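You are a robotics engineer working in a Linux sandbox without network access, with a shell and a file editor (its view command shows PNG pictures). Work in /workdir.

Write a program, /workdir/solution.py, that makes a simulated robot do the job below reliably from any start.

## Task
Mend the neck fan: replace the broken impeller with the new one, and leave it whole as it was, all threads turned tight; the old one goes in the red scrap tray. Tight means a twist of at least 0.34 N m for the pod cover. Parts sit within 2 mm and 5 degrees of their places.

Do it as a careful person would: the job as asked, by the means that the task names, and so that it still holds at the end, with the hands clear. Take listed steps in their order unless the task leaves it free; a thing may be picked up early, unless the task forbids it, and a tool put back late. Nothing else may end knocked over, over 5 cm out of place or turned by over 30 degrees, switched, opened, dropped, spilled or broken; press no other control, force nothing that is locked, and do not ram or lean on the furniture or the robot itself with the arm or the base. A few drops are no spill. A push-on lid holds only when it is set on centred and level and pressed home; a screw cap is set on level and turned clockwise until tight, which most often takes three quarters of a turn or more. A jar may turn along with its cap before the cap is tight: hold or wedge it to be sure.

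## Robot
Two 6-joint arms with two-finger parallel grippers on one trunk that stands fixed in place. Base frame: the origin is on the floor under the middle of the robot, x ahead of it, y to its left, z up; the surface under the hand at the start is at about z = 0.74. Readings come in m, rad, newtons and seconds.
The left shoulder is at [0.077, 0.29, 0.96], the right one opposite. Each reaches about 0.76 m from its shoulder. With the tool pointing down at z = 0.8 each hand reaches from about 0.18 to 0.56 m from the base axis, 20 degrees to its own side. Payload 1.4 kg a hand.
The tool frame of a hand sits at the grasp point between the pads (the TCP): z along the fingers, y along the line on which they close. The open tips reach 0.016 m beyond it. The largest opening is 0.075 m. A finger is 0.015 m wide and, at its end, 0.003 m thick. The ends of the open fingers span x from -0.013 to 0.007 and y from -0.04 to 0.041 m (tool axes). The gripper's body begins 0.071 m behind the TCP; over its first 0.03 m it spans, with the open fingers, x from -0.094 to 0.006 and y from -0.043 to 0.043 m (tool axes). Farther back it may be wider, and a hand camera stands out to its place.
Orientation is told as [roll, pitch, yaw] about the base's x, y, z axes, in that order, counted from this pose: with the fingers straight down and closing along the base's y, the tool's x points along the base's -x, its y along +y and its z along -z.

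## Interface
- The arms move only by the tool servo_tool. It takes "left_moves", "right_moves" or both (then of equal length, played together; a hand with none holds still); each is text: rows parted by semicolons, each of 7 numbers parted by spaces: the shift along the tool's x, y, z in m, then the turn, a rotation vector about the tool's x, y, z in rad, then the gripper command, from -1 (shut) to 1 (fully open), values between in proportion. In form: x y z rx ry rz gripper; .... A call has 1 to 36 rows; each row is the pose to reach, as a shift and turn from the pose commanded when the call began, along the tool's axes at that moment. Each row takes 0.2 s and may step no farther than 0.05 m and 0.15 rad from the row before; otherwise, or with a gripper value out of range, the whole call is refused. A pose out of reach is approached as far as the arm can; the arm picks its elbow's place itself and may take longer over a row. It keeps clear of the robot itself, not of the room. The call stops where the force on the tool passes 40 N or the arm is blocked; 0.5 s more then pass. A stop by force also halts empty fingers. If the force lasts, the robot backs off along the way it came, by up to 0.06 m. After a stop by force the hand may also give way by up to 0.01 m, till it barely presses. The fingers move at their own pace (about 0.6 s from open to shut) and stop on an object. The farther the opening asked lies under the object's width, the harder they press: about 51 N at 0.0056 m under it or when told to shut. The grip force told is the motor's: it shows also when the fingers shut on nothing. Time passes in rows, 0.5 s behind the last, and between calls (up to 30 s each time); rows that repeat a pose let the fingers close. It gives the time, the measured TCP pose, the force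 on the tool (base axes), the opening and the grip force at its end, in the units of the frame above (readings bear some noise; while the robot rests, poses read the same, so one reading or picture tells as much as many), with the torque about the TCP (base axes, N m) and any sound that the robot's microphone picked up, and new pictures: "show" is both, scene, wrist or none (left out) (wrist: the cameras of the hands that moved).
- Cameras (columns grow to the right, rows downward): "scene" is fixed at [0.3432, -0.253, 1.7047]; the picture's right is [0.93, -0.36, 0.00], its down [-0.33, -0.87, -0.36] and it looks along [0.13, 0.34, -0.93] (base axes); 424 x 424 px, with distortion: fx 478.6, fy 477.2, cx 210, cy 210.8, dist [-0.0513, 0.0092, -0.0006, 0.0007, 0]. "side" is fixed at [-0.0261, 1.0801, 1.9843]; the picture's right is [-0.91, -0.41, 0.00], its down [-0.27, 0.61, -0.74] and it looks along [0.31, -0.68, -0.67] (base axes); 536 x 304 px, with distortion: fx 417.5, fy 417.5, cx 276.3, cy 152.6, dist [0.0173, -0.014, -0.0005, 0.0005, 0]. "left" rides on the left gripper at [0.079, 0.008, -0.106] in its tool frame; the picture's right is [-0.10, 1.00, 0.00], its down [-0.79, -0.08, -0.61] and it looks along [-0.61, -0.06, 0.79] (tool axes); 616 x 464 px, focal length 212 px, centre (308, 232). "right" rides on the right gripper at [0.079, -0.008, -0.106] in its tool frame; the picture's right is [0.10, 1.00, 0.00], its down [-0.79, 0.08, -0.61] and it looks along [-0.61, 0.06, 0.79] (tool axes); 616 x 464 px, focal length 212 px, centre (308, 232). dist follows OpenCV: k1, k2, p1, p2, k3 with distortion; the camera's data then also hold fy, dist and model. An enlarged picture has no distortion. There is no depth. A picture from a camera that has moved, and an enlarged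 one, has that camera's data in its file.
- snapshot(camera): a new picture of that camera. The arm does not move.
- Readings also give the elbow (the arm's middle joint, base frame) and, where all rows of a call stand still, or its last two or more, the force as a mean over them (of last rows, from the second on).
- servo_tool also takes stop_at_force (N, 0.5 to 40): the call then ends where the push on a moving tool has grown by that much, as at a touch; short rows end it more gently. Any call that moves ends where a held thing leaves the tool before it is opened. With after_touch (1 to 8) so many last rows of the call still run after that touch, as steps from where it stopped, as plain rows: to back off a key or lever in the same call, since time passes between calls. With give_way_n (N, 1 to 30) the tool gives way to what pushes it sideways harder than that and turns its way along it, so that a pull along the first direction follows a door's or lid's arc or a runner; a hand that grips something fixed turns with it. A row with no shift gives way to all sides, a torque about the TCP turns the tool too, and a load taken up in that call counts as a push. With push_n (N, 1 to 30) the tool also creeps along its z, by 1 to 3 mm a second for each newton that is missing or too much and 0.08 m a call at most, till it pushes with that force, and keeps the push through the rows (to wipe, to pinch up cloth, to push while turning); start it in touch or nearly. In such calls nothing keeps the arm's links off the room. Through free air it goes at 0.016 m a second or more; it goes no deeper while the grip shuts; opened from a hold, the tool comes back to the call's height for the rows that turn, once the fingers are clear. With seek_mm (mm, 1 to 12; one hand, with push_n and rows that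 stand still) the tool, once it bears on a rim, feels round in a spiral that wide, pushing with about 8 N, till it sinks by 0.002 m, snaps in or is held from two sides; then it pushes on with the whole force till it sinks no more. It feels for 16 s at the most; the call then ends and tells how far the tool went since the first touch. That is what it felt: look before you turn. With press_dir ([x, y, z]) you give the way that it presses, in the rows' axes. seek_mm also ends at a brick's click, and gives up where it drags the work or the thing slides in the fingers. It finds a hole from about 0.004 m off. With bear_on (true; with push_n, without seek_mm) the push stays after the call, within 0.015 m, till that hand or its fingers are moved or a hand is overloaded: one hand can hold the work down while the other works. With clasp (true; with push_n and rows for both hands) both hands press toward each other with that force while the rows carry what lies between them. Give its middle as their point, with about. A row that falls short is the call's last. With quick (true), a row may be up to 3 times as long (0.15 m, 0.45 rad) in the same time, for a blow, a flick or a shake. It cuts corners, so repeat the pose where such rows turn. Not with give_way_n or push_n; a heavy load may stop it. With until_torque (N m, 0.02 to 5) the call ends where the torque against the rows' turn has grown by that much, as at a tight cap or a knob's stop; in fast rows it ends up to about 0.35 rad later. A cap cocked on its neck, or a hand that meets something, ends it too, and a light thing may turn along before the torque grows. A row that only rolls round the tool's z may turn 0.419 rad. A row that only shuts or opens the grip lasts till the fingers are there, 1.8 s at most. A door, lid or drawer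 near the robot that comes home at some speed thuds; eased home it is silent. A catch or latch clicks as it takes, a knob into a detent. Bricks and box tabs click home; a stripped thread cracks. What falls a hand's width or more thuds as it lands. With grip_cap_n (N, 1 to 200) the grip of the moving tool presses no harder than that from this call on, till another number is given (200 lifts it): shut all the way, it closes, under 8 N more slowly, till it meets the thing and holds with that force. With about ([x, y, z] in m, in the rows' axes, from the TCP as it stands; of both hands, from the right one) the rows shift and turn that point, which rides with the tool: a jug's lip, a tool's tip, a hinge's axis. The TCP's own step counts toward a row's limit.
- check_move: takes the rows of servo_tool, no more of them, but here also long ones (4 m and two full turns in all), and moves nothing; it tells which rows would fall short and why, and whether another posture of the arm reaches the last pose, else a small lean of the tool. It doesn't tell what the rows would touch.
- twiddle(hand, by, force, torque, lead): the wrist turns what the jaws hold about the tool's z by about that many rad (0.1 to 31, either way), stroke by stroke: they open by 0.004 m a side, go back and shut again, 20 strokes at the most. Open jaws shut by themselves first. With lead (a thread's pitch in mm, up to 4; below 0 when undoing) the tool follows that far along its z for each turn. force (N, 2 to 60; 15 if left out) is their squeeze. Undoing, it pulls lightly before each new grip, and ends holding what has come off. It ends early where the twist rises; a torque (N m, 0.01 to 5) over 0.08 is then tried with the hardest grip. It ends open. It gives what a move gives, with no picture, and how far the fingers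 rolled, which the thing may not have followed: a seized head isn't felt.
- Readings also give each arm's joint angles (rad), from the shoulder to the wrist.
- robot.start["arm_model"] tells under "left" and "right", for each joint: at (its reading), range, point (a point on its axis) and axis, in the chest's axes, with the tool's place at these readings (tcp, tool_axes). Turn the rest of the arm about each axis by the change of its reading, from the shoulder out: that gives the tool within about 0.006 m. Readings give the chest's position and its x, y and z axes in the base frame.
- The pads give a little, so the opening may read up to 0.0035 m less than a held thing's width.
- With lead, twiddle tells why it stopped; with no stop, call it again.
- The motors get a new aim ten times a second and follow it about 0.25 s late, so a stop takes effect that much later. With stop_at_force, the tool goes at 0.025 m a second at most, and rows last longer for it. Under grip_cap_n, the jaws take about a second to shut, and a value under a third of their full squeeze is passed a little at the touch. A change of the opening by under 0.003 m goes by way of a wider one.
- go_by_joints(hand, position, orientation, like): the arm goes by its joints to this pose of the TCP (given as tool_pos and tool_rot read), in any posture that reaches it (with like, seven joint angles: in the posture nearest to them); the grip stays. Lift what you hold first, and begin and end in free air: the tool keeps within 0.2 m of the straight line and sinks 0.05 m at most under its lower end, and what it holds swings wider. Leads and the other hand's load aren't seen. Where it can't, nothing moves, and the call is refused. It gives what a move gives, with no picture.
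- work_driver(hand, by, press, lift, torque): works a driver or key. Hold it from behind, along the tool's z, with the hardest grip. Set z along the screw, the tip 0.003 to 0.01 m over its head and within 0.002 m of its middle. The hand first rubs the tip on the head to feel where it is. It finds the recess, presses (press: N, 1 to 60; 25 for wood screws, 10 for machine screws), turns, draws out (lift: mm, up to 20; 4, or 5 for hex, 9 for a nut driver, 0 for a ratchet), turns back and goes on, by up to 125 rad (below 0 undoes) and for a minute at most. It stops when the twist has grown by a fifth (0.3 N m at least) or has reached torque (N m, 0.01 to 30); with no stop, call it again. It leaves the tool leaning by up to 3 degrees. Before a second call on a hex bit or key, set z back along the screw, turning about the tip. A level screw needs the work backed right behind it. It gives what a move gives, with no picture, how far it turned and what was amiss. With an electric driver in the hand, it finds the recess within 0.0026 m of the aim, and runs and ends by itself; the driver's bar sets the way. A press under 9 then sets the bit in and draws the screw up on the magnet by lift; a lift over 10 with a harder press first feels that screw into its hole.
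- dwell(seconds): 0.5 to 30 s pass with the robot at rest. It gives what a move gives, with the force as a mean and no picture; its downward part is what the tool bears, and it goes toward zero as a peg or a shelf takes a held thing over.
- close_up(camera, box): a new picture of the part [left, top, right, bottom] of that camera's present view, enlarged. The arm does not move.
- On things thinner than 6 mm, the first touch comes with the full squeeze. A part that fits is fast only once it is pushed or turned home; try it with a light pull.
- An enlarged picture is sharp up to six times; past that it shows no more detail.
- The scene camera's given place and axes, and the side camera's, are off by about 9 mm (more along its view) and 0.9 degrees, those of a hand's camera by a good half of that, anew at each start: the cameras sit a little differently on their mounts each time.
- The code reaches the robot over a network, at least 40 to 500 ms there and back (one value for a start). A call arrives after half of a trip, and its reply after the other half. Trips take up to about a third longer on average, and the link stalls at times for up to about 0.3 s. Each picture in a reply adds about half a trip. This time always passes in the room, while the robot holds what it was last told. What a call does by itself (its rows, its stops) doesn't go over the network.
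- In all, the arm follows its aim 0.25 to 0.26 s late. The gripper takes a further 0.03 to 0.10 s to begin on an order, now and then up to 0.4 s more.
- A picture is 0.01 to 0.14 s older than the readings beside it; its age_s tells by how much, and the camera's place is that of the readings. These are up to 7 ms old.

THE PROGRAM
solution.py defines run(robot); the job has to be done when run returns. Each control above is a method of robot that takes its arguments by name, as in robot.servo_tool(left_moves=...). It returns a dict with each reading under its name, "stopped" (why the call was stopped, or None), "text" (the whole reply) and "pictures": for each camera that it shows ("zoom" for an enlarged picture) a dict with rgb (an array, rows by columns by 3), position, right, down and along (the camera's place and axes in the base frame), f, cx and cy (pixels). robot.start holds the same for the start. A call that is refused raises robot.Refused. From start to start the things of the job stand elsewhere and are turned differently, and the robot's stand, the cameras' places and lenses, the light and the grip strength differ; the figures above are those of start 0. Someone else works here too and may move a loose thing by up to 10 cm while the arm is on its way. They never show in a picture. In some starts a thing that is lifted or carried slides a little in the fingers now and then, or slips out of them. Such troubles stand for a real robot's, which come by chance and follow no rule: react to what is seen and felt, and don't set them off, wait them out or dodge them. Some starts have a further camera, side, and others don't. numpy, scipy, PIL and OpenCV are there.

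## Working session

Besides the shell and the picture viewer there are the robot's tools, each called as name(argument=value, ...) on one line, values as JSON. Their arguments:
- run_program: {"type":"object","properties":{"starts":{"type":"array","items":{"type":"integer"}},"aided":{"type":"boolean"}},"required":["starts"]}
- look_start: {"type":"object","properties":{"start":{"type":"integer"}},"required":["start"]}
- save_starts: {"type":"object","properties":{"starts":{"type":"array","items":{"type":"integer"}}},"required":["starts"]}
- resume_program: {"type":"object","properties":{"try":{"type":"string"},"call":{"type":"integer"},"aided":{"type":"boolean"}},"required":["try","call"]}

Start 0 reads:
t: 0.0
left_tool_pos: [0.3089, 0.138, 1.0228]
left_tool_rot: [-0.009, -0.025, -0.005]
left_contact_force: [-0.8, 1.4, 0.1]
left_moment: [-0.03, -0.03, 0.02]
left_grip_width: 0.0751
left_grasp_force: 0.0
left_joint angles: [0.508, 0.232, 0.0, 1.391, 1.494, 1.574, 0.503]
left_elbow: [0.1326, 0.2627, 1.2176]
right_tool_pos: [0.3011, -0.144, 0.971]
right_tool_rot: [0.005, -0.002, 0.003]
right_contact_force: [-0.3, -1.3, -0.2]
right_moment: [0.02, -0.02, 0.02]
right_grip_width: 0.0751
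right_grasp_force: 0.0
right_joint angles: [0.499, 0.199, 0.0, 1.641, 1.299, 1.567, 0.496]
right_elbow: [0.1238, -0.2636, 1.2204]
chest position: [-0.0002, 0.0002, 0.96]
chest axes: [[1.0, -0.0002, 0.0], [0.0002, 1.0, 0.0], [0.0, 0.0, 1.0]]
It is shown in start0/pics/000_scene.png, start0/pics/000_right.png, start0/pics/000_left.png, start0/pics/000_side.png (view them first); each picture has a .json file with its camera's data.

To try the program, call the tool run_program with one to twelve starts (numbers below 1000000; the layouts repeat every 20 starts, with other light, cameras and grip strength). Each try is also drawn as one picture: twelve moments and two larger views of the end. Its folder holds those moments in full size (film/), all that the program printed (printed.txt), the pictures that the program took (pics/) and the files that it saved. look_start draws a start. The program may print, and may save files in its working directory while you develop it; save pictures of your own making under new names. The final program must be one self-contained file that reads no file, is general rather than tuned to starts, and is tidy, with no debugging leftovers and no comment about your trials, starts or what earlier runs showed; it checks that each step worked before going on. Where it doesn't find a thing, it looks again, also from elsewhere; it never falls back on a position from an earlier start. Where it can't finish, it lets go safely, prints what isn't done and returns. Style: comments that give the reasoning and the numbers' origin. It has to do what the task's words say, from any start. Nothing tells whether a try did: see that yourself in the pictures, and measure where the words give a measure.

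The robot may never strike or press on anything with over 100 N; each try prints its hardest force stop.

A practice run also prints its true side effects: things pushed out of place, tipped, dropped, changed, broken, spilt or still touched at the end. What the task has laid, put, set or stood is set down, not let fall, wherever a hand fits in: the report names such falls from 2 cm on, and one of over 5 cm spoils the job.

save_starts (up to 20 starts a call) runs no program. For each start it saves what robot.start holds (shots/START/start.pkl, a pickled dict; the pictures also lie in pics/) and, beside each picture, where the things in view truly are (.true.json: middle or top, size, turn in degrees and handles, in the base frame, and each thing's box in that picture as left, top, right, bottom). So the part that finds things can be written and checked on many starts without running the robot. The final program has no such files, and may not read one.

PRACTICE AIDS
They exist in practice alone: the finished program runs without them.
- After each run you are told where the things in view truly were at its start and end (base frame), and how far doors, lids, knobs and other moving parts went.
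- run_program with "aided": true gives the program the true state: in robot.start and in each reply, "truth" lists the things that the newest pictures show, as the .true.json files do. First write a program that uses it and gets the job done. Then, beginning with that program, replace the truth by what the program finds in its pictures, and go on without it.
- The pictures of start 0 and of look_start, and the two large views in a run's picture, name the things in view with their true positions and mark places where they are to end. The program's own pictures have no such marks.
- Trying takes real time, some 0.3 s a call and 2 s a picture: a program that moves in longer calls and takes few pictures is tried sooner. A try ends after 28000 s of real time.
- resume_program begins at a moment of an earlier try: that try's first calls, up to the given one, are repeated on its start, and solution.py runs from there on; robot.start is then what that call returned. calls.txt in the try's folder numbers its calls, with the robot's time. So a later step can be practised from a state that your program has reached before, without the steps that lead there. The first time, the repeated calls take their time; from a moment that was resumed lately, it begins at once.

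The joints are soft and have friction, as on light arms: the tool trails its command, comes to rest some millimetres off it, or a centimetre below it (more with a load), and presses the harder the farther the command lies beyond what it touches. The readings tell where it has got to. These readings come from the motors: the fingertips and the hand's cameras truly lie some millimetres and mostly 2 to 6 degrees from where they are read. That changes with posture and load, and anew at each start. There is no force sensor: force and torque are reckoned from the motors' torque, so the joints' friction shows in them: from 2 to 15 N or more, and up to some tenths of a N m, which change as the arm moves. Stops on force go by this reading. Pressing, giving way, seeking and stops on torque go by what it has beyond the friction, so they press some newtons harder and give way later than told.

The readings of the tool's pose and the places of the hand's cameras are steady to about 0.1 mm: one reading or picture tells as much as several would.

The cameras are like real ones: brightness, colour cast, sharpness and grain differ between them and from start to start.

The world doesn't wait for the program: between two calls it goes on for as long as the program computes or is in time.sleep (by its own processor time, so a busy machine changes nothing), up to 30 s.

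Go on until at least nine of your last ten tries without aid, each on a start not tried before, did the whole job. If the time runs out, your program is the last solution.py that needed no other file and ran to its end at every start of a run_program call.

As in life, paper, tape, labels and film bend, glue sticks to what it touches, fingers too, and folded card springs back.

```bash
cd /workdir; ls -laR . | head -60; nproc; free -g; python3 -c "import cv2, numpy, scipy, sys; print(cv2.__version__, numpy.__version__, scipy.__version__, sys.version)"; pip list 2>/dev/null
```

```text
.:
total 16
drwxr-xr-x  4 agent agent 4096 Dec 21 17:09 .
drwxr-xr-x 22 root  root  4096 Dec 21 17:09 ..
drwxr-xr-x  2 agent agent 4096 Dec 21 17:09 pics
drwxr-xr-x  3 agent agent 4096 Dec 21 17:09 start0

./pics:
total 8
drwxr-xr-x 2 agent agent 4096 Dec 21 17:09 .
drwxr-xr-x 4 agent agent 4096 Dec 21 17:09 ..

./start0:
total 12
drwxr-xr-x 3 agent agent 4096 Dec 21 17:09 .
drwxr-xr-x 4 agent agent 4096 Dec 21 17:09 ..
drwxr-xr-x 2 agent agent 4096 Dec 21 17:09 pics

./start0/pics:
total 1288
drwxr-xr-x 2 agent agent   4096 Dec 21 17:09 .
drwxr-xr-x 3 agent agent   4096 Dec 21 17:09 ..
-rw-r--r-- 1 agent agent    198 Jan  1  1970 000_left.json
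-rw-r--r-- 1 agent agent 386486 Jan  1  1970 000_left.png
-rw-r--r-- 1 agent agent    198 Jan  1  1970 000_right.json
-rw-r--r-- 1 agent agent 396143 Jan  1  1970 000_right.png
-rw-r--r-- 1 agent agent    277 Jan  1  1970 000_scene.json
-rw-r--r-- 1 agent agent 281884 Jan  1  1970 000_scene.png
-rw-r--r-- 1 agent agent    275 Jan  1  1970 000_side.json
-rw-r--r-- 1 agent agent 223405 Jan  1  1970 000_side.png
2
               total        used        free      shared  buff/cache   available
Mem:               3           0           3           0           0           3
Swap:              0           0           0
4.12.0 2.3.5 1.16.1 3.13.15 (main, Aug  5 2026, 12:25:43) [GCC 15.3.0]
```

View /workdir/start0/pics/000_scene.png

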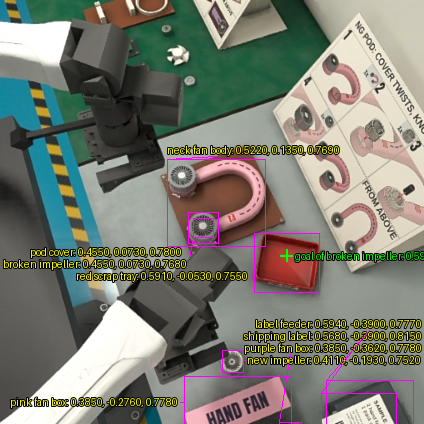

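View /workdir/start0/pics/000_right.png

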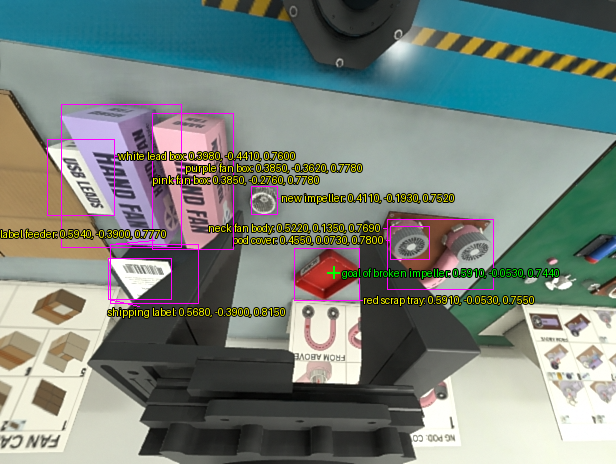

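View /workdir/start0/pics/000_left.png

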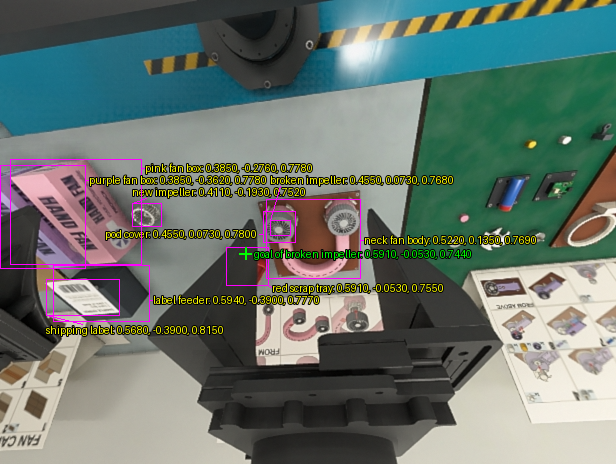

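View /workdir/start0/pics/000_side.png

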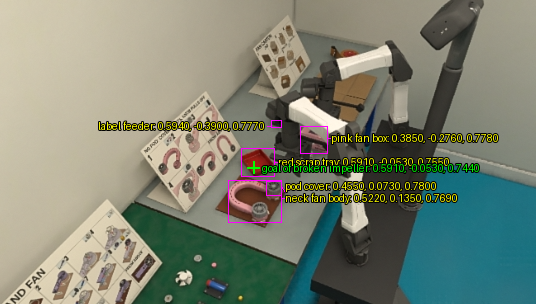

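save_starts(starts=[0,1,2,3,4,5,6,7,8,9,10,11,12,13,14,15,16,17,18,19])

```text
shots/0: start.pkl, pics/000_scene.true.json, pics/000_right.true.json, pics/000_left.true.json, pics/000_side.true.json
shots/1: start.pkl, pics/000_scene.true.json, pics/000_right.true.json, pics/000_left.true.json, pics/000_side.true.json
shots/2: start.pkl, pics/000_scene.true.json, pics/000_right.true.json, pics/000_left.true.json, pics/000_side.true.json
shots/3: start.pkl, pics/000_scene.true.json, pics/000_right.true.json, pics/000_left.true.json, pics/000_side.true.json
shots/4: start.pkl, pics/000_scene.true.json, pics/000_right.true.json, pics/000_left.true.json, pics/000_side.true.json
shots/5: start.pkl, pics/000_scene.true.json, pics/000_right.true.json, pics/000_left.true.json, pics/000_side.true.json
shots/6: start.pkl, pics/000_scene.true.json, pics/000_right.true.json, pics/000_left.true.json, pics/000_side.true.json
shots/7: start.pkl, pics/000_scene.true.json, pics/000_right.true.json, pics/000_left.true.json, pics/000_side.true.json
shots/8: start.pkl, pics/000_scene.true.json, pics/000_right.true.json, pics/000_left.true.json, pics/000_side.true.json
shots/9: start.pkl, pics/000_scene.true.json, pics/000_right.true.json, pics/000_left.true.json, pics/000_side.true.json
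shots/10: start.pkl, pics/000_scene.true.json, pics/000_right.true.json, pics/000_left.true.json, pics/000_side.true.json
shots/11: start.pkl, pics/000_scene.true.json, pics/000_right.true.json, pics/000_left.true.json, pics/000_side.true.json
shots/12: start.pkl, pics/000_scene.true.json, pics/000_right.true.json, pics/000_left.true.json, pics/000_side.true.json
shots/13: start.pkl, pics/000_scene.true.json, pics/000_right.true.json, pics/000_left.true.json, pics/000_side.true.json
shots/14: start.pkl, pics/000_scene.true.json, pics/000_right.true.json, pics/000_left.true.json, pics/000_side.true.json
shots/15: start.pkl, pics/000_scene.true.json, pics/000_right.true.json, pics/000_left.true.json, pics/000_side.true.json
shots/16: start.pkl, pics/000_scene.true.json, pics/000_right.true.json, pics/000_left.true.json, pics/000_side.true.json
shots/17: start.pkl, pics/000_scene.true.json, pics/000_right.true.json, pics/000_left.true.json, pics/000_side.true.json
shots/18: start.pkl, pics/000_scene.true.json, pics/000_right.true.json, pics/000_left.true.json, pics/000_side.true.json
shots/19: start.pkl, pics/000_scene.true.json, pics/000_right.true.json, pics/000_left.true.json, pics/000_side.true.json
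```

```bash
cd /workdir; cat start0/pics/*.json; ls -R shots | head -40
```

```text
{"position": [0.2273, 0.1477, 1.128], "right": [0.1036, 0.9946, -0.0068], "down": [0.7712, -0.076, 0.6321], "along": [0.6282, -0.0708, -0.7748], "f": 212.3, "cx": 308.0, "cy": 232.0, "age_s": 0.026}{"position": [0.2218, -0.1533, 1.0772], "right": [-0.0998, 0.995, 0.0041], "down": [0.7855, 0.0763, 0.6141], "along": [0.6108, 0.0646, -0.7892], "f": 212.3, "cx": 308.0, "cy": 232.0, "age_s": 0.051}{"position": [0.3432, -0.253, 1.7047], "right": [0.9343, -0.3564, 0.0], "down": [-0.3322, -0.8709, -0.3622], "along": [0.1291, 0.3384, -0.9321], "f": 478.6, "cx": 210.0, "cy": 210.8, "fy": 477.2, "dist": [-0.0513, 0.0092, -0.0006, 0.0007, 0], "model": "radial", "age_s": 0.041}{"position": [-0.0261, 1.0801, 1.9843], "right": [-0.912, -0.4101, 0.0], "down": [-0.274, 0.6093, -0.7441], "along": [0.3052, -0.6787, -0.668], "f": 417.5, "cx": 276.3, "cy": 152.6, "fy": 417.5, "dist": [0.0173, -0.014, -0.0005, 0.0005, 0], "model": "radial", "age_s": 0.023}shots:
0
1
10
11
12
13
14
15
16
17
18
19
2
3
4
5
6
7
8
9

shots/0:
pics
start.pkl

shots/0/pics:
000_left.json
000_left.png
000_left.true.json
000_right.json
000_right.png
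000_right.true.json
000_scene.json
000_scene.png
000_scene.true.json
000_side.json
000_side.png
000_side.true.json
```

```bash
cd /workdir; cat shots/0/pics/000_scene.true.json; echo; python3 -c "
import pickle, numpy as np
s=pickle.load(open('shots/0/start.pkl','rb'))
for k,v in s.items():
    if k=='pictures':
        for c,p in v.items(): print(c,{kk:(vv if kk!='rgb' else vv.shape) for kk,vv in p.items()})
    else: print(k,':',v)
"
```

```text
{"time_s": 0.0, "things": [{"name": "new impeller", "centre": [0.411, -0.193, 0.752], "size": [0.04, 0.04, 0.024], "yaw": -52.0, "tilt": 0, "foot_top_z": [0.74, 0.764], "box": [222, 350, 243, 372]}, {"name": "pod cover", "centre": [0.455, 0.073, 0.78], "size": [0.06, 0.06, 0.024], "yaw": -90.0, "tilt": 0, "foot_top_z": [0.768, 0.792], "box": [188, 212, 218, 243]}, {"name": "broken impeller", "centre": [0.455, 0.073, 0.768], "size": [0.04, 0.04, 0.024], "yaw": -90.0, "tilt": 0, "foot_top_z": [0.756, 0.78], "box": [193, 218, 213, 237]}, {"name": "red scrap tray", "top": [0.591, -0.053, 0.744], "size": [0.114, 0.094], "yaw": -34.0}, {"name": "pink fan box", "centre": [0.385, -0.276, 0.778], "size": [0.054, 0.178, 0.076], "yaw": -91.0, "tilt": 0, "foot_top_z": [0.74, 0.816], "box": [184, 376, 291, 429]}, {"name": "purple fan box", "centre": [0.385, -0.362, 0.778], "size": [0.054, 0.178, 0.076], "yaw": -90.0, "tilt": 0, "foot_top_z": [0.74, 0.816], "box": [279, 422, 301, 428]}, {"name": "neck fan body", "centre": [0.522, 0.135, 0.769], "size": [0.184, 0.193, 0.046], "yaw": -90.0, "tilt": 0, "foot_top_z": [0.746, 0.792], "box": [167, 159, 265, 246]}, {"name": "red scrap tray", "centre": [0.591, -0.053, 0.755], "size": [0.12, 0.1, 0.03], "yaw": -34.0, "tilt": 0, "foot_top_z": [0.74, 0.77], "box": [254, 233, 319, 292]}, {"name": "white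 lead box", "centre": [0.398, -0.441, 0.76], "size": [0.04, 0.1, 0.04], "yaw": -89.0, "tilt": 0, "foot_top_z": [0.74, 0.78]}, {"name": "shipping label", "centre": [0.568, -0.39, 0.815], "size": [0.092, 0.114, 0.0], "yaw": -90.0, "tilt": 0, "foot_top_z": [0.814, 0.816], "box": [321, 393, 396, 428]}, {"name": "label feeder", "centre": [0.594, -0.39, 0.777], "size": [0.12, 0.118, 0.075], "yaw": -90.0, "tilt": 0, "foot_top_z": [0.74, 0.815], "box": [326, 380, 413, 428]}]}
stopped : None
text : t: 0.0
left_tool_pos: [0.3089, 0.138, 1.0228]
left_tool_rot: [-0.009, -0.025, -0.005]
left_contact_force: [-0.8, 1.4, 0.1]
left_moment: [-0.03, -0.03, 0.02]
left_grip_width: 0.0751
left_grasp_force: 0.0
left_joint angles: [0.508, 0.232, 0.0, 1.391, 1.494, 1.574, 0.503]
left_elbow: [0.1326, 0.2627, 1.2176]
right_tool_pos: [0.3011, -0.144, 0.971]
right_tool_rot: [0.005, -0.002, 0.003]
right_contact_force: [-0.3, -1.3, -0.2]
right_moment: [0.02, -0.02, 0.02]
right_grip_width: 0.0751
right_grasp_force: 0.0
right_joint angles: [0.499, 0.199, 0.0, 1.641, 1.299, 1.567, 0.496]
right_elbow: [0.1238, -0.2636, 1.2204]
chest position: [-0.0002, 0.0002, 0.96]
chest axes: [[1.0, -0.0002, 0.0], [0.0002, 1.0, 0.0], [0.0, 0.0, 1.0]]
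t : 0.0
left_tool_pos : [0.3089, 0.138, 1.0228]
left_tool_rot : [-0.009, -0.025, -0.005]
left_contact_force : [-0.8, 1.4, 0.1]
left_moment : [-0.03, -0.03, 0.02]
left_grip_width : 0.0751
left_grasp_force : 0.0
left_joint angles : [0.508, 0.232, 0.0, 1.391, 1.494, 1.574, 0.503]
left_elbow : [0.1326, 0.2627, 1.2176]
right_tool_pos : [0.3011, -0.144, 0.971]
right_tool_rot : [0.005, -0.002, 0.003]
right_contact_force : [-0.3, -1.3, -0.2]
right_moment : [0.02, -0.02, 0.02]
right_grip_width : 0.0751
right_grasp_force : 0.0
right_joint angles : [0.499, 0.199, 0.0, 1.641, 1.299, 1.567, 0.496]
right_elbow : [0.1238, -0.2636, 1.2204]
chest position : [-0.0002, 0.0002, 0.96]
chest axes : [[1.0, -0.0002, 0.0], [0.0002, 1.0, 0.0], [0.0, 0.0, 1.0]]
scene {'position': array([ 0.3432, -0.253 ,  1.7047]), 'right': array([ 0.9343, -0.3564,  0.    ]), 'down': array([-0.3322, -0.8709, -0.3622]), 'along': array([ 0.1291,  0.3384, -0.9321]), 'f': 478.6, 'cx': 210.0, 'cy': 210.8, 'fy': 477.2, 'dist': array([-0.0513,  0.0092, -0.0006,  0.0007,  0.    ]), 'model': 'radial', 'age_s': 0.041, 'rgb': (424, 424, 3)}
right {'position': array([ 0.2218, -0.1533,  1.0772]), 'right': array([-0.0998,  0.995 ,  0.0041]), 'down': array([0.7855, 0.0763, 0.6141]), 'along': array([ 0.6108,  0.0646, -0.7892]), 'f': 212.3, 'cx': 308.0, 'cy': 232.0, 'age_s': 0.051, 'rgb': (464, 616, 3)}
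left {'position': array([0.2273, 0.1477, 1.128 ]), 'right': array([ 0.1036,  0.9946, -0.0068]), 'down': array([ 0.7712, -0.076 ,  0.6321]), 'along': array([ 0.6282, -0.0708, -0.7748]), 'f': 212.3, 'cx': 308.0, 'cy': 232.0, 'age_s': 0.026, 'rgb': (464, 616, 3)}
side {'position': array([-0.0261,  1.0801,  1.9843]), 'right': array([-0.912 , -0.4101,  0.    ]), 'down': array([-0.274 ,  0.6093, -0.7441]), 'along': array([ 0.3052, -0.6787, -0.668 ]), 'f': 417.5, 'cx': 276.3, 'cy': 152.6, 'fy': 417.5, 'dist': array([ 0.0173, -0.014 , -0.0005,  0.0005,  0.    ]), 'model': 'radial', 'age_s': 0.023, 'rgb': (304, 536, 3)}
arm_model : {'left': {'at': [0.50772, 0.23213, 0.0, 1.39015, 1.494, 1.57394, 0.50231], 'range': [[-2.58309, 3.01942], [-1.53589, 2.05949], [0.0, 0.0], [0.03491, 3.05433], [-1.53589, 1.53589], [0.03491, 3.10669], [-2.05949, 2.05949]], 'point': [[0.06, 0.3, -0.0409], [0.0775, 0.2903, 0.0], [0.0775, 0.2903, 0.0], [0.1305, 0.2607, 0.2569], [0.347, 0.1403, 0.3043], [0.3832, 0.1202, 0.2313], [0.3495, 0.1391, 0.195]], 'axis': [[0.0, 0.0, -1.0], [0.4862, 0.8739, 0.0], [0.0, 0.0, 0.0], [0.4862, 0.8739, 0.0], [0.4862, 0.8739, 0.0], [0.8736, -0.486, 0.0253], [-0.0236, 0.0095, 0.9997]], 'slides': [False, False, False, False, False, False, False], 'tcp': [0.3086, 0.138, 0.063], 'tool_axes': [[-0.9997, 0.0051, -0.0237], [0.0054, 0.9999, -0.0094], [0.0236, -0.0095, -0.9997]]}, 'right': {'at': [0.49916, 0.19932, 0.0, 1.64096, 1.29783, 1.56713, 0.49602], 'range': [[-2.58309, 3.01942], [-1.53589, 2.05949], [0.0, 0.0], [0.03491, 3.05433], [-1.53589, 1.53589], [0.03491, 3.10669], [-2.05949, 2.05949]], 'point': [[0.06, -0.3, -0.0409], [0.0775, -0.2904, 0.0], [0.0775, -0.2904, 0.0], [0.1234, -0.2654, 0.2588], [0.3448, -0.1447, 0.2514], [0.3797, -0.1257, 0.1775], [0.3451, -0.1444, 0.1421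]], 'axis': [[0.0, 0.0, 1.0], [-0.4787, 0.878, 0.0], [0.0, 0.0, 0.0], [-0.4787, 0.878, 0.0], [-0.4787, 0.878, 0.0], [-0.878, -0.4787, -0.0035], [0.0013, 0.0049, -1.0]], 'slides': [False, False, False, False, False, False, False], 'tcp': [0.3013, -0.1439, 0.011], 'tool_axes': [[-1.0, -0.0033, -0.0014], [-0.0033, 1.0, 0.0049], [0.0013, 0.0049, -1.0]]}}
```

```bash
cd /workdir; mkdir -p v; python3 -c "
import cv2, numpy as np
ims=[cv2.imread(f'shots/{i}/pics/000_scene.png') for i in range(20)]
print([i.shape for i in ims])
for j in range(2):
  t=[]
  for i in range(10*j,10*j+10):
    im=cv2.resize(ims[i],(424,424)); cv2.putText(im,str(i),(5,25),0,0.9,(0,255,255),2); t.append(im)
  t+= [np.zeros_like(t[0])]*2
  cv2.imwrite(f'v/scenes{j}.png',np.vstack([np.hstack(t[k*4:k*4+4]) for k in range(3)]))
"
```

```text
[(424, 424, 3), (424, 424, 3), (424, 424, 3), (424, 424, 3), (424, 424, 3), (424, 424, 3), (424, 424, 3), (424, 424, 3), (424, 424, 3), (424, 424, 3), (424, 424, 3), (424, 424, 3), (424, 424, 3), (424, 424, 3), (424, 424, 3), (424, 424, 3), (424, 424, 3), (424, 424, 3), (424, 424, 3), (424, 424, 3)]
```

View /workdir/v/scenes0.png

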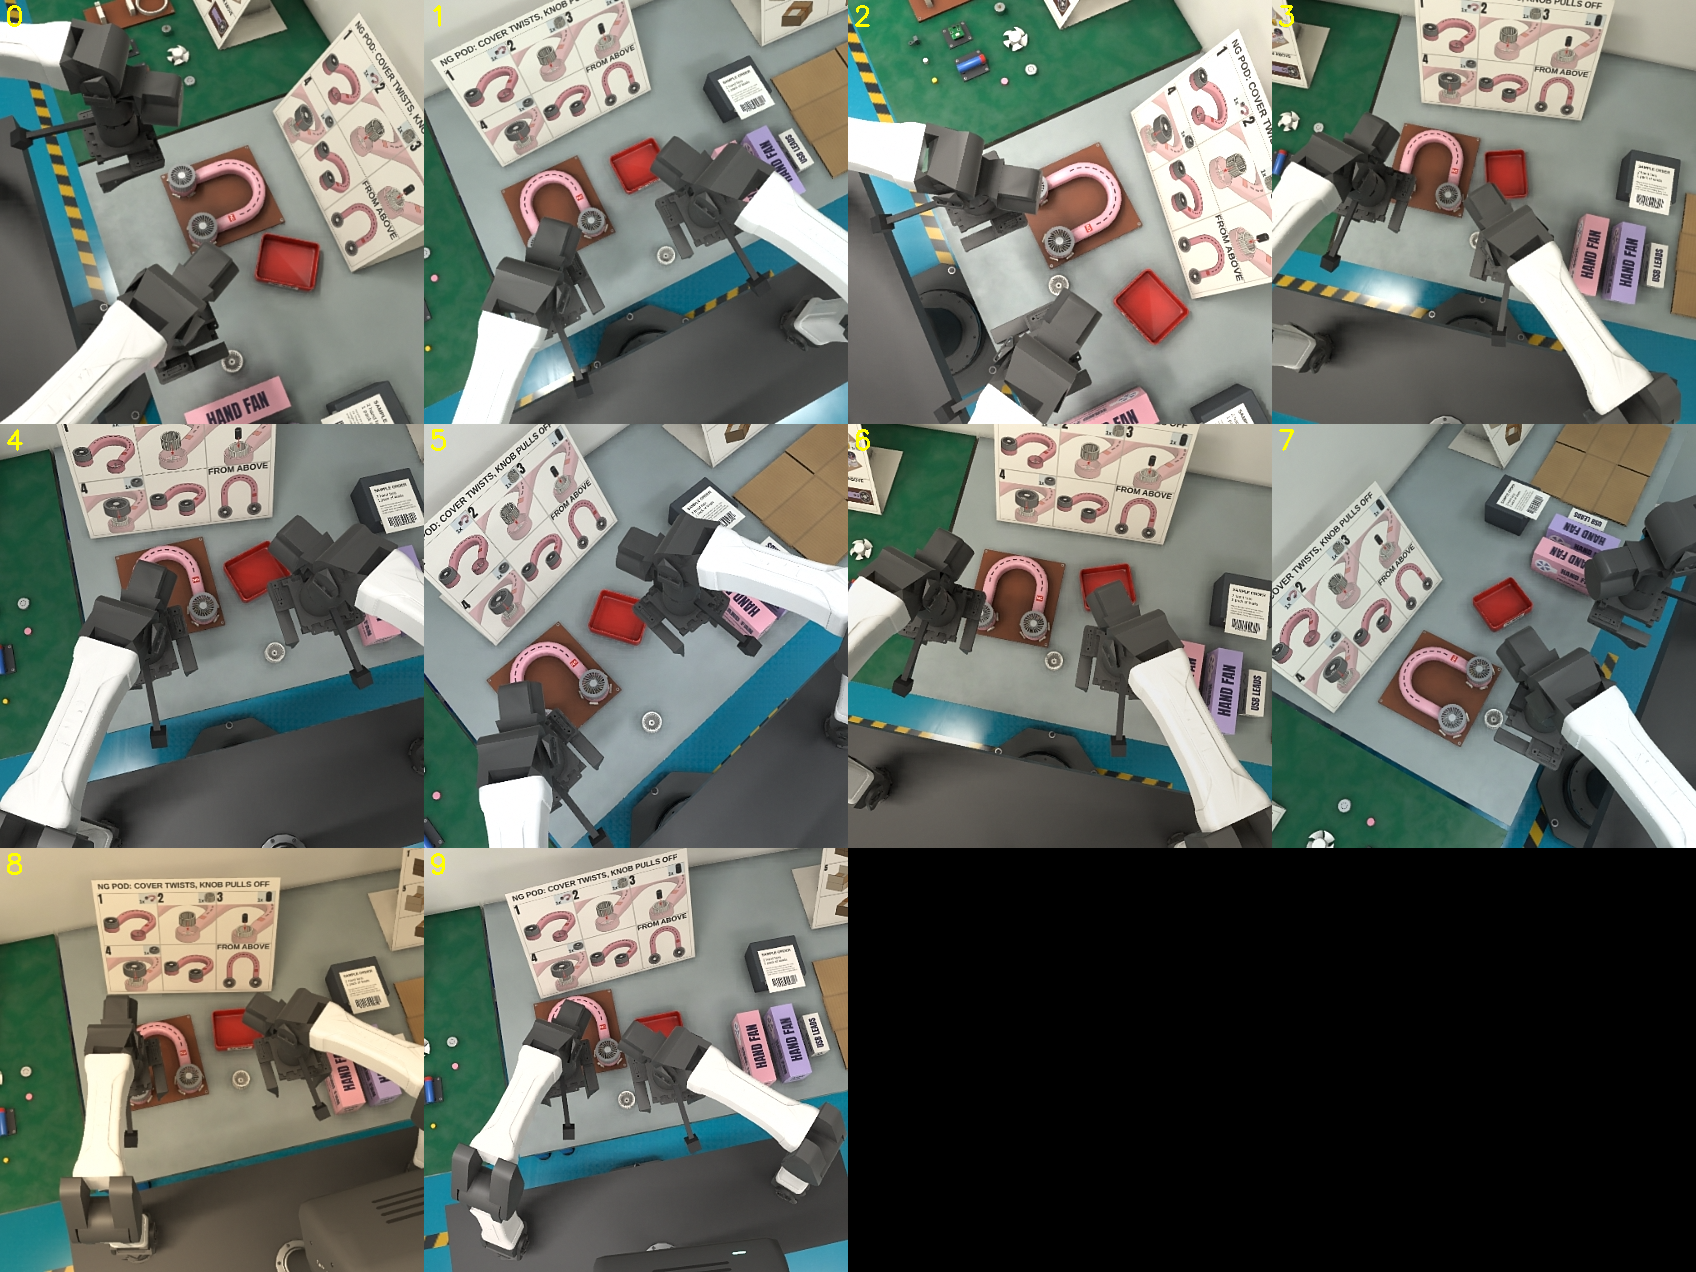

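View /workdir/v/scenes1.png

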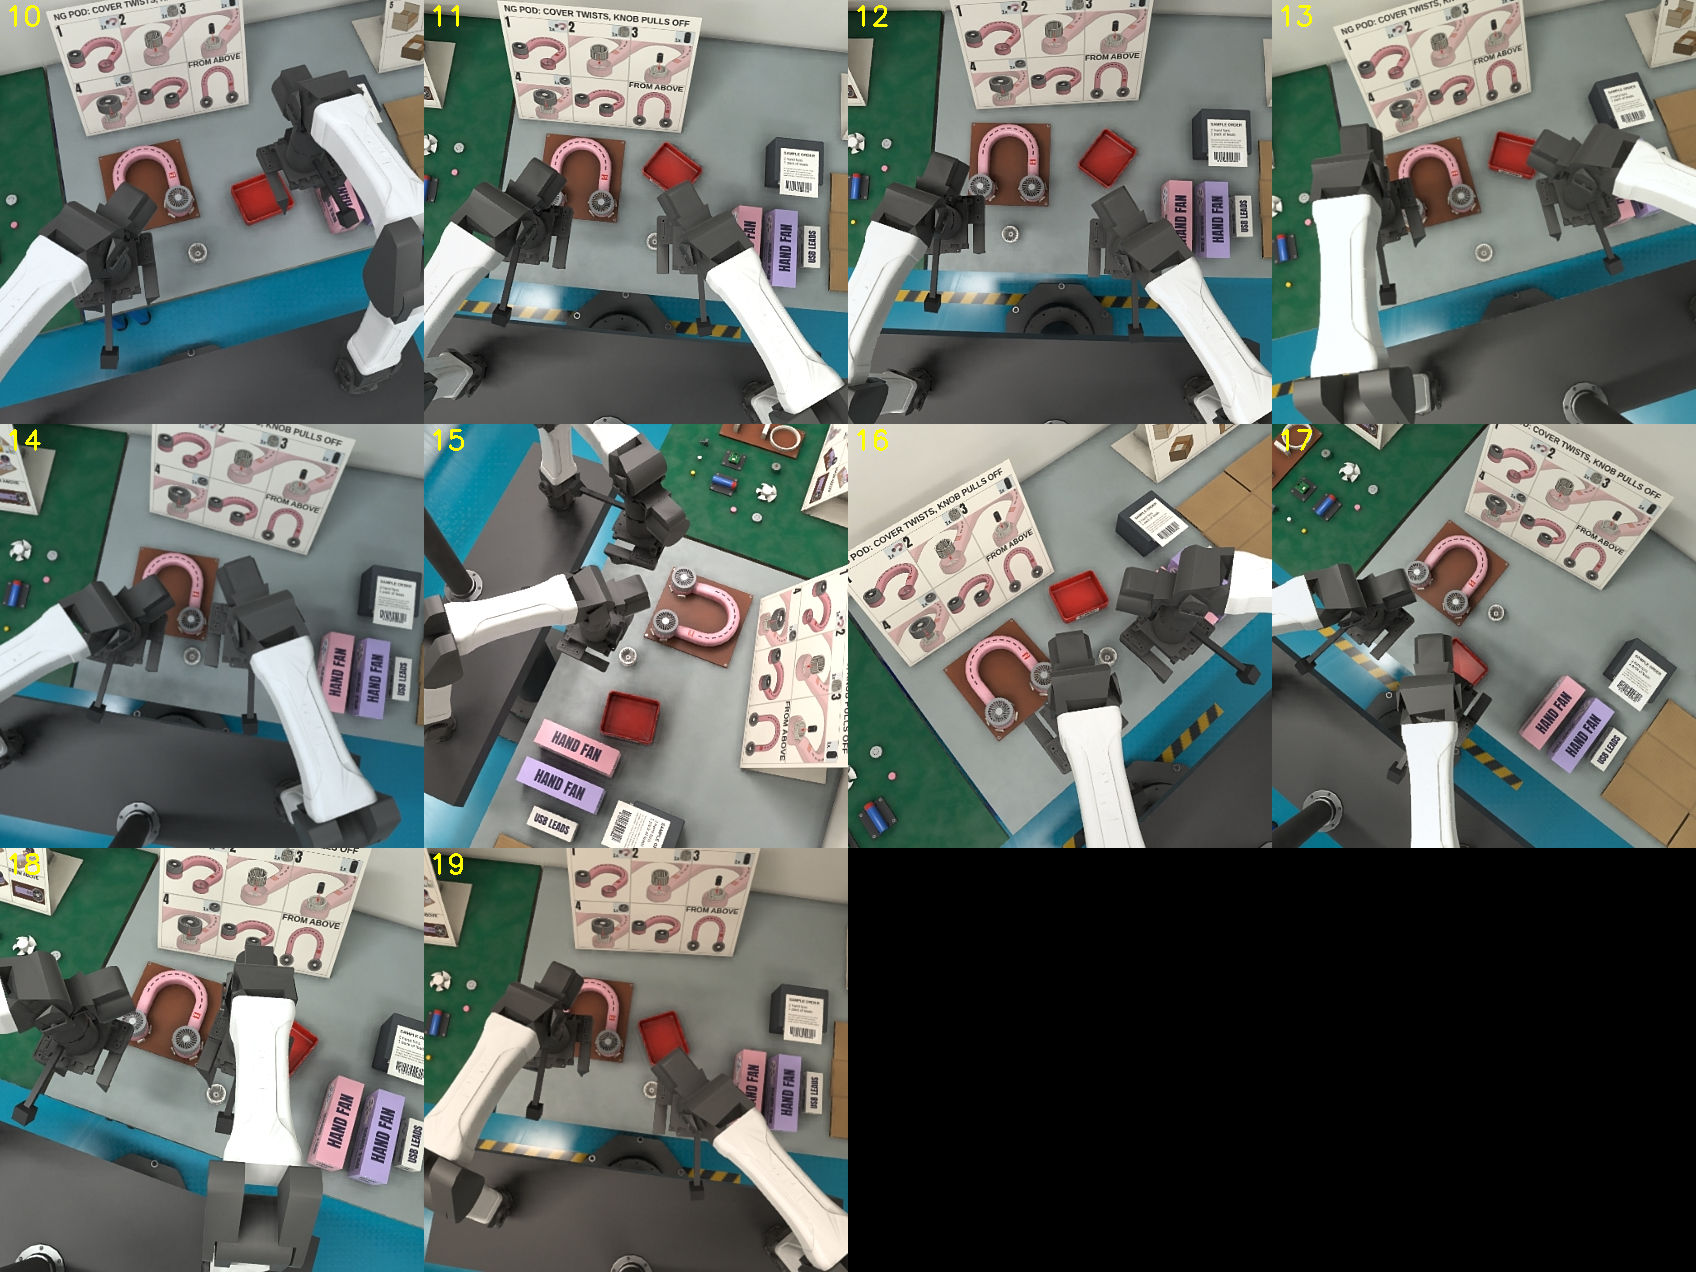

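```bash
cd /workdir; python3 -c "
import json,glob,pickle
for i in range(20):
    T={}
    for f in glob.glob(f'shots/{i}/pics/*.true.json'):
        for t in json.load(open(f))['things']:
            if 'centre' in t: T[t['name']]=t
    s=pickle.load(open(f'shots/{i}/start.pkl','rb'))
    print(i,' | '.join(f\"{n[:6]} {T[n]['centre']} {T[n]['yaw']:.0f}\" for n in ['neck fan body','pod cover','new impeller','red scrap tray'] if n in T), T['broken impeller']['yaw'], s['left_tool_pos'],s['right_tool_pos'])
    if i<2: print([(n,T[n]['size']) for n in T])
"
```

```text
0 neck f [0.522, 0.135, 0.769] -90 | pod co [0.455, 0.073, 0.78] -90 | new im [0.411, -0.193, 0.752] -52 | red sc [0.591, -0.053, 0.755] -34 -90.0 [0.3089, 0.138, 1.0228] [0.3011, -0.144, 0.971]
[('new impeller', [0.04, 0.04, 0.024]), ('pod cover', [0.06, 0.06, 0.024]), ('broken impeller', [0.04, 0.04, 0.024]), ('pink fan box', [0.054, 0.178, 0.076]), ('purple fan box', [0.054, 0.178, 0.076]), ('neck fan body', [0.184, 0.193, 0.046]), ('red scrap tray', [0.12, 0.1, 0.03]), ('white lead box', [0.04, 0.1, 0.04]), ('shipping label', [0.092, 0.114, 0.0]), ('label feeder', [0.12, 0.118, 0.075])]
1 neck f [0.522, 0.035, 0.769] -90 | pod co [0.455, -0.027, 0.78] -90 | new im [0.312, -0.146, 0.752] 43 | red sc [0.531, -0.19, 0.755] -89 -90.0 [0.2638, 0.0735, 1.013] [0.2774, -0.1861, 1.019]
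[('new impeller', [0.04, 0.04, 0.024]), ('pod cover', [0.06, 0.06, 0.024]), ('broken impeller', [0.04, 0.04, 0.024]), ('pink fan box', [0.054, 0.178, 0.076]), ('neck fan body', [0.184, 0.193, 0.046]), ('red scrap tray', [0.12, 0.1, 0.03]), ('purple fan box', [0.054, 0.178, 0.076]), ('yellow key', [0.011, 0.011, 0.011])]
2 neck f [0.522, 0.085, 0.769] -90 | pod co [0.455, 0.023, 0.78] -90 | new im [0.416, -0.053, 0.752] -107 | red sc [0.563, -0.17, 0.755] -73 -90.0 [0.3187, 0.1005, 0.971] [0.3025, -0.1408, 0.9708]
3 neck f [0.522, 0.185, 0.769] -90 | pod co [0.455, 0.123, 0.78] -90 | new im [0.367, 0.03, 0.752] -85 | red sc [0.543, 0.0, 0.755] 16 -90.0 [0.333, 0.2149, 0.9707] [0.2724, -0.0371, 0.9708]
4 neck f [0.522, 0.085, 0.769] -90 | pod co [0.455, 0.023, 0.78] -90 | new im [0.328, -0.103, 0.752] -34 | red sc [0.512, -0.112, 0.755] 105 -90.0 [0.3025, 0.1376, 0.971] [0.3053, -0.1351, 0.9708]
5 neck f [0.522, 0.035, 0.769] -90 | pod co [0.455, -0.027, 0.78] -90 | new im [0.319, -0.065, 0.752] -59 | red sc [0.538, -0.173, 0.755] 30 -90.0 [0.3086, 0.1231, 0.9714] [0.349, -0.1881, 0.9707]
6 neck f [0.522, 0.135, 0.769] -90 | pod co [0.455, 0.073, 0.78] -90 | new im [0.386, 0.012, 0.752] 174 | red sc [0.583, -0.076, 0.755] -70 -90.0 [0.3404, 0.2008, 0.9711] [0.3175, -0.1036, 0.971]
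7 neck f [0.572, 0.085, 0.769] -90 | pod co [0.505, 0.023, 0.78] -90 | new im [0.428, 0.1, 0.752] -150 | red sc [0.539, -0.163, 0.755] -120 -90.0 [0.3065, 0.1316, 0.9937] [0.2532, -0.105, 1.0195]
8 neck f [0.472, 0.185, 0.769] -90 | pod co [0.405, 0.123, 0.78] -90 | new im [0.379, 0.002, 0.752] 75 | red sc [0.508, -0.022, 0.755] -98 -90.0 [0.3125, 0.2415, 0.9959] [0.2691, -0.0546, 0.9711]
9 neck f [0.522, 0.085, 0.769] -90 | pod co [0.455, 0.023, 0.78] -90 | new im [0.331, 0.001, 0.752] 114 | red sc [0.477, -0.114, 0.755] 90 -90.0 [0.3132, 0.1165, 0.9712] [0.2596, -0.0808, 1.0201]
10 neck f [0.572, -0.015, 0.769] -90 | pod co [0.505, -0.077, 0.78] -90 | new im [0.379, -0.089, 0.752] 108 | red sc [0.47, -0.266, 0.755] 98 -90.0 [0.2665, 0.0587, 0.9712] [0.3616, -0.2859, 0.9709]
11 neck f [0.522, 0.135, 0.769] -90 | pod co [0.455, 0.073, 0.78] -90 | new im [0.377, -0.065, 0.752] 140 | red sc [0.557, -0.091, 0.755] -123 -90.0 [0.295, 0.1566, 1.0127] [0.3113, -0.1245, 0.971]
12 neck f [0.572, 0.135, 0.769] -90 | pod co [0.505, 0.073, 0.78] -90 | new im [0.392, 0.124, 0.752] 127 | red sc [0.587, -0.11, 0.755] -36 -90.0 [0.3458, 0.1933, 0.9709] [0.3157, -0.113, 0.9709]
13 neck f [0.522, 0.185, 0.769] -90 | pod co [0.455, 0.123, 0.78] -90 | new im [0.314, 0.105, 0.752] -8 | red sc [0.533, -0.038, 0.755] -121 -90.0 [0.3236, 0.2669, 1.0138] [0.2692, -0.0527, 0.9709]
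14 neck f [0.472, 0.035, 0.769] -90 | pod co [0.405, -0.027, 0.78] -90 | new im [0.321, -0.043, 0.752] 81 | red sc [0.43, -0.203, 0.755] -106 -90.0 [0.2672, 0.0552, 0.9713] [0.298, -0.1492, 1.0127]
15 neck f [0.472, 0.185, 0.769] -90 | pod co [0.405, 0.123, 0.78] -90 | new im [0.351, 0.018, 0.752] -83 | red sc [0.412, -0.115, 0.755] 9 -90.0 [0.2928, 0.158, 1.0306] [0.2709, -0.0315, 0.9713]
16 neck f [0.572, 0.135, 0.769] -90 | pod co [0.505, 0.073, 0.78] -90 | new im [0.453, -0.071, 0.752] -159 | red sc [0.613, -0.123, 0.755] -106 -90.0 [0.3097, 0.1242, 0.971] [0.322, -0.088, 0.9712]
17 neck f [0.572, 0.135, 0.769] -90 | pod co [0.505, 0.073, 0.78] -90 | new im [0.55, -0.021, 0.752] 176 | red sc [0.382, -0.032, 0.755] -96 -90.0 [0.3074, 0.1315, 0.9708] [0.2663, -0.0677, 0.9928]
18 neck f [0.522, -0.015, 0.769] -90 | pod co [0.455, -0.077, 0.78] -90 | new im [0.369, -0.175, 0.752] 71 | red sc [0.52, -0.283, 0.755] 159 -90.0 [0.2722, 0.0284, 0.9705] [0.3342, -0.2099, 0.9708]
19 neck f [0.522, 0.185, 0.769] -90 | pod co [0.455, 0.123, 0.78] -90 | new im [0.355, 0.002, 0.752] -156 | red sc [0.488, -0.011, 0.755] -155 -90.0 [0.3465, 0.1886, 0.971] [0.266, -0.0664, 0.9707]
```

```bash
cd /workdir; cat > solution.py <<'EOF'
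import numpy as np
def run(robot):
    print([m for m in dir(robot) if not m.startswith('_')])
    for box in ([85,25,185,125],[135,25,235,125],[185,25,285,125],[85,65,185,165],[135,65,235,165],[185,65,285,165],[85,20,285,150],[150,190,230,270],[205,195,275,265]):
        r=robot.close_up(camera='scene',box=box)
        p=r['pictures']['zoom']
        print({k:(v if k!='rgb' else v.shape) for k,v in p.items()})
    print(r['text'])
    print(r.keys())
EOF
```

```text
(no output)
```

run_program(starts=[8], aided=true)

```text
start 8: the program ran to its end; ended at 3 s after 9 calls; force stops 0; side effects: none; picture: runs/002_start8/film.png
truly, at the start (base frame, m): new impeller middle [0.379, 0.002, 0.752], turned 75.0 degrees; pod cover middle [0.405, 0.123, 0.78], turned -90.0 degrees; broken impeller middle [0.405, 0.123, 0.768], turned -90.0 degrees; red scrap tray top [0.508, -0.022, 0.744], turned -98.0 degrees; pink fan box middle [0.335, -0.226, 0.778], turned -91.0 degrees; neck fan body middle [0.472, 0.185, 0.769], turned -90.0 degrees; purple fan box middle [0.335, -0.312, 0.778], turned -90.0 degrees; red scrap tray middle [0.508, -0.022, 0.755], turned -98.0 degrees; white lead box middle [0.348, -0.391, 0.76], turned -89.0 degrees; scent pad middle [0.453, 0.505, 0.745], turned -90.0 degrees; shipping label middle [0.518, -0.34, 0.815], turned -90.0 degrees; scent cap middle [0.518, 0.505, 0.745], turned -90.0 degrees; yellow key middle [0.313, 0.575, 0.745], turned -90.0 degrees; blue cell middle [0.403, 0.573, 0.754], turned -90.0 degrees; label feeder middle [0.544, -0.34, 0.777], turned -90.0 degrees
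truly, at the end (base frame, m): new impeller middle [0.379, 0.002, 0.752], turned 75.0 degrees; pod cover middle [0.405, 0.123, 0.78], turned -90.0 degrees; broken impeller middle [0.405, 0.123, 0.768], turned -90.0 degrees; red scrap tray top [0.508, -0.022, 0.744], turned -98.0 degrees; pink fan box middle [0.335, -0.226, 0.778], turned -91.0 degrees; neck fan body middle [0.472, 0.185, 0.769], turned -90.0 degrees; purple fan box middle [0.335, -0.312, 0.778], turned -90.0 degrees; red scrap tray middle [0.508, -0.022, 0.755], turned -98.0 degrees; white lead box middle [0.348, -0.391, 0.76], turned -89.0 degrees; scent pad middle [0.453, 0.505, 0.745], turned -90.0 degrees; shipping label middle [0.518, -0.34, 0.815], turned -90.0 degrees; scent cap middle [0.518, 0.505, 0.745], turned -90.0 degrees; yellow key middle [0.313, 0.575, 0.745], turned -90.0 degrees; blue cell middle [0.403, 0.573, 0.754], turned -90.0 degrees; label feeder middle [0.544, -0.34, 0.777], turned -90.0 degrees
['Refused', 'start']
{'position': array([0.0143, 0.1683, 1.9757]), 'right': array([-0.2244, -0.9745,  0.    ]), 'down': array([-0.9151,  0.2107, -0.3439]), 'along': array([ 0.3351, -0.0772, -0.939 ]), 'f': 2236.1, 'cx': 526.9, 'cy': 783.0, 'age_s': 0.069, 'rgb': (424, 424, 3)}
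{'position': array([0.0143, 0.1683, 1.9757]), 'right': array([-0.2244, -0.9745,  0.    ]), 'down': array([-0.9151,  0.2107, -0.3439]), 'along': array([ 0.3351, -0.0772, -0.939 ]), 'f': 2243.4, 'cx': 317.4, 'cy': 784.1, 'age_s': 0.055, 'rgb': (424, 424, 3)}
{'position': array([0.0143, 0.1683, 1.9757]), 'right': array([-0.2244, -0.9745,  0.    ]), 'down': array([-0.9151,  0.2107, -0.3439]), 'along': array([ 0.3351, -0.0772, -0.939 ]), 'f': 2245.2, 'cx': 106.9, 'cy': 784.5, 'age_s': 0.052, 'rgb': (424, 424, 3)}
{'position': array([0.0143, 0.1683, 1.9757]), 'right': array([-0.2244, -0.9745,  0.    ]), 'down': array([-0.9151,  0.2107, -0.3439]), 'along': array([ 0.3351, -0.0772, -0.939 ]), 'f': 2248.9, 'cx': 528.1, 'cy': 616.6, 'age_s': 0.079, 'rgb': (424, 424, 3)}
{'position': array([0.0143, 0.1683, 1.9757]), 'right': array([-0.2244, -0.9745,  0.    ]), 'down': array([-0.9151,  0.2107, -0.3439]), 'along': array([ 0.3351, -0.0772, -0.939 ]), 'f': 2254.4, 'cx': 317.7, 'cy': 617.1, 'age_s': 0.096, 'rgb': (424, 424, 3)}
{'position': array([0.0143, 0.1683, 1.9757]), 'right': array([-0.2244, -0.9745,  0.    ]), 'down': array([-0.9151,  0.2107, -0.3439]), 'along': array([ 0.3351, -0.0772, -0.939 ]), 'f': 2256.3, 'cx': 106.3, 'cy': 617.3, 'age_s': 0.092, 'rgb': (424, 424, 3)}
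{'position': array([0.0143, 0.1683, 1.9757]), 'right': array([-0.2244, -0.9745,  0.    ]), 'down': array([-0.9151,  0.2107, -0.3439]), 'along': array([ 0.3351, -0.0772, -0.939 ]), 'f': 1128.2, 'cx': 265.2, 'cy': 459.8, 'age_s': 0.069, 'rgb': (424, 424, 3)}
{'position': array([0.0143, 0.1683, 1.9757]), 'right': array([-0.2244, -0.9745,  0.    ]), 'down': array([-0.9151,  0.2107, -0.3439]), 'along': array([ 0.3351, -0.0772, -0.939 ]), 'f': 2830.8, 'cx': 317.7, 'cy': 110.1, 'age_s': 0.066, 'rgb': (424, 424, 3)}
{'position': array([0.0143, 0.1683, 1.9757]), 'right': array([-0.2244, -0.9745,  0.    ]), 'down': array([-0.9151,  0.2107, -0.3439]), 'along': array([ 0.3351, -0.0772, -0.939 ]), 'f': 3238.1, 'cx': 30.7, 'cy': 95.4, 'age_s': 0.103, 'rgb': (424, 424, 3)}
6.03 times; it has an f, cx and cy of its own
dict_keys(['stopped', 'text', '6.03 times; it has an f, cx and cy of its own', 'truth', 'pictures'])
```

```bash
cd /workdir; ls -R runs/002_start8 | head -60; cat runs/002_start8/calls.txt; python3 -c "
import cv2, numpy as np,glob
fs=sorted(glob.glob('runs/002_start8/pics/*zoom*.png'));print(fs)
t=[cv2.resize(cv2.imread(f),(560,560),interpolation=cv2.INTER_CUBIC) for f in fs]
cv2.imwrite('v/a.png',np.vstack([np.hstack(t[k*3:k*3+3]) for k in range(3)]))
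"
```

```text
runs/002_start8:
calls.txt
film
film.png
pics
printed.txt
solution.py

runs/002_start8/film:
00_0s.png
01_0s.png
02_0s.png
03_0s.png
04_0s.png
05_0s.png
06_3s.png
07_3s.png
08_3s.png
09_3s.png
10_3s.png
11_3s.png

runs/002_start8/pics:
000_left.json
000_left.png
000_right.json
000_right.png
000_scene.json
000_scene.png
000_side.json
000_side.png
001_zoom.json
001_zoom.png
002_zoom.json
002_zoom.png
003_zoom.json
003_zoom.png
004_zoom.json
004_zoom.png
005_zoom.json
005_zoom.png
006_zoom.json
006_zoom.png
007_zoom.json
007_zoom.png
008_zoom.json
008_zoom.png
009_zoom.json
009_zoom.png
1 0.1 s close_up
2 0.5 s close_up
3 0.8 s close_up
4 1.1 s close_up
5 1.5 s close_up
6 1.8 s close_up
7 2.1 s close_up
8 2.5 s close_up
9 3.0 s close_up
['runs/002_start8/pics/001_zoom.png', 'runs/002_start8/pics/002_zoom.png', 'runs/002_start8/pics/003_zoom.png', 'runs/002_start8/pics/004_zoom.png', 'runs/002_start8/pics/005_zoom.png', 'runs/002_start8/pics/006_zoom.png', 'runs/002_start8/pics/007_zoom.png', 'runs/002_start8/pics/008_zoom.png', 'runs/002_start8/pics/009_zoom.png']
```

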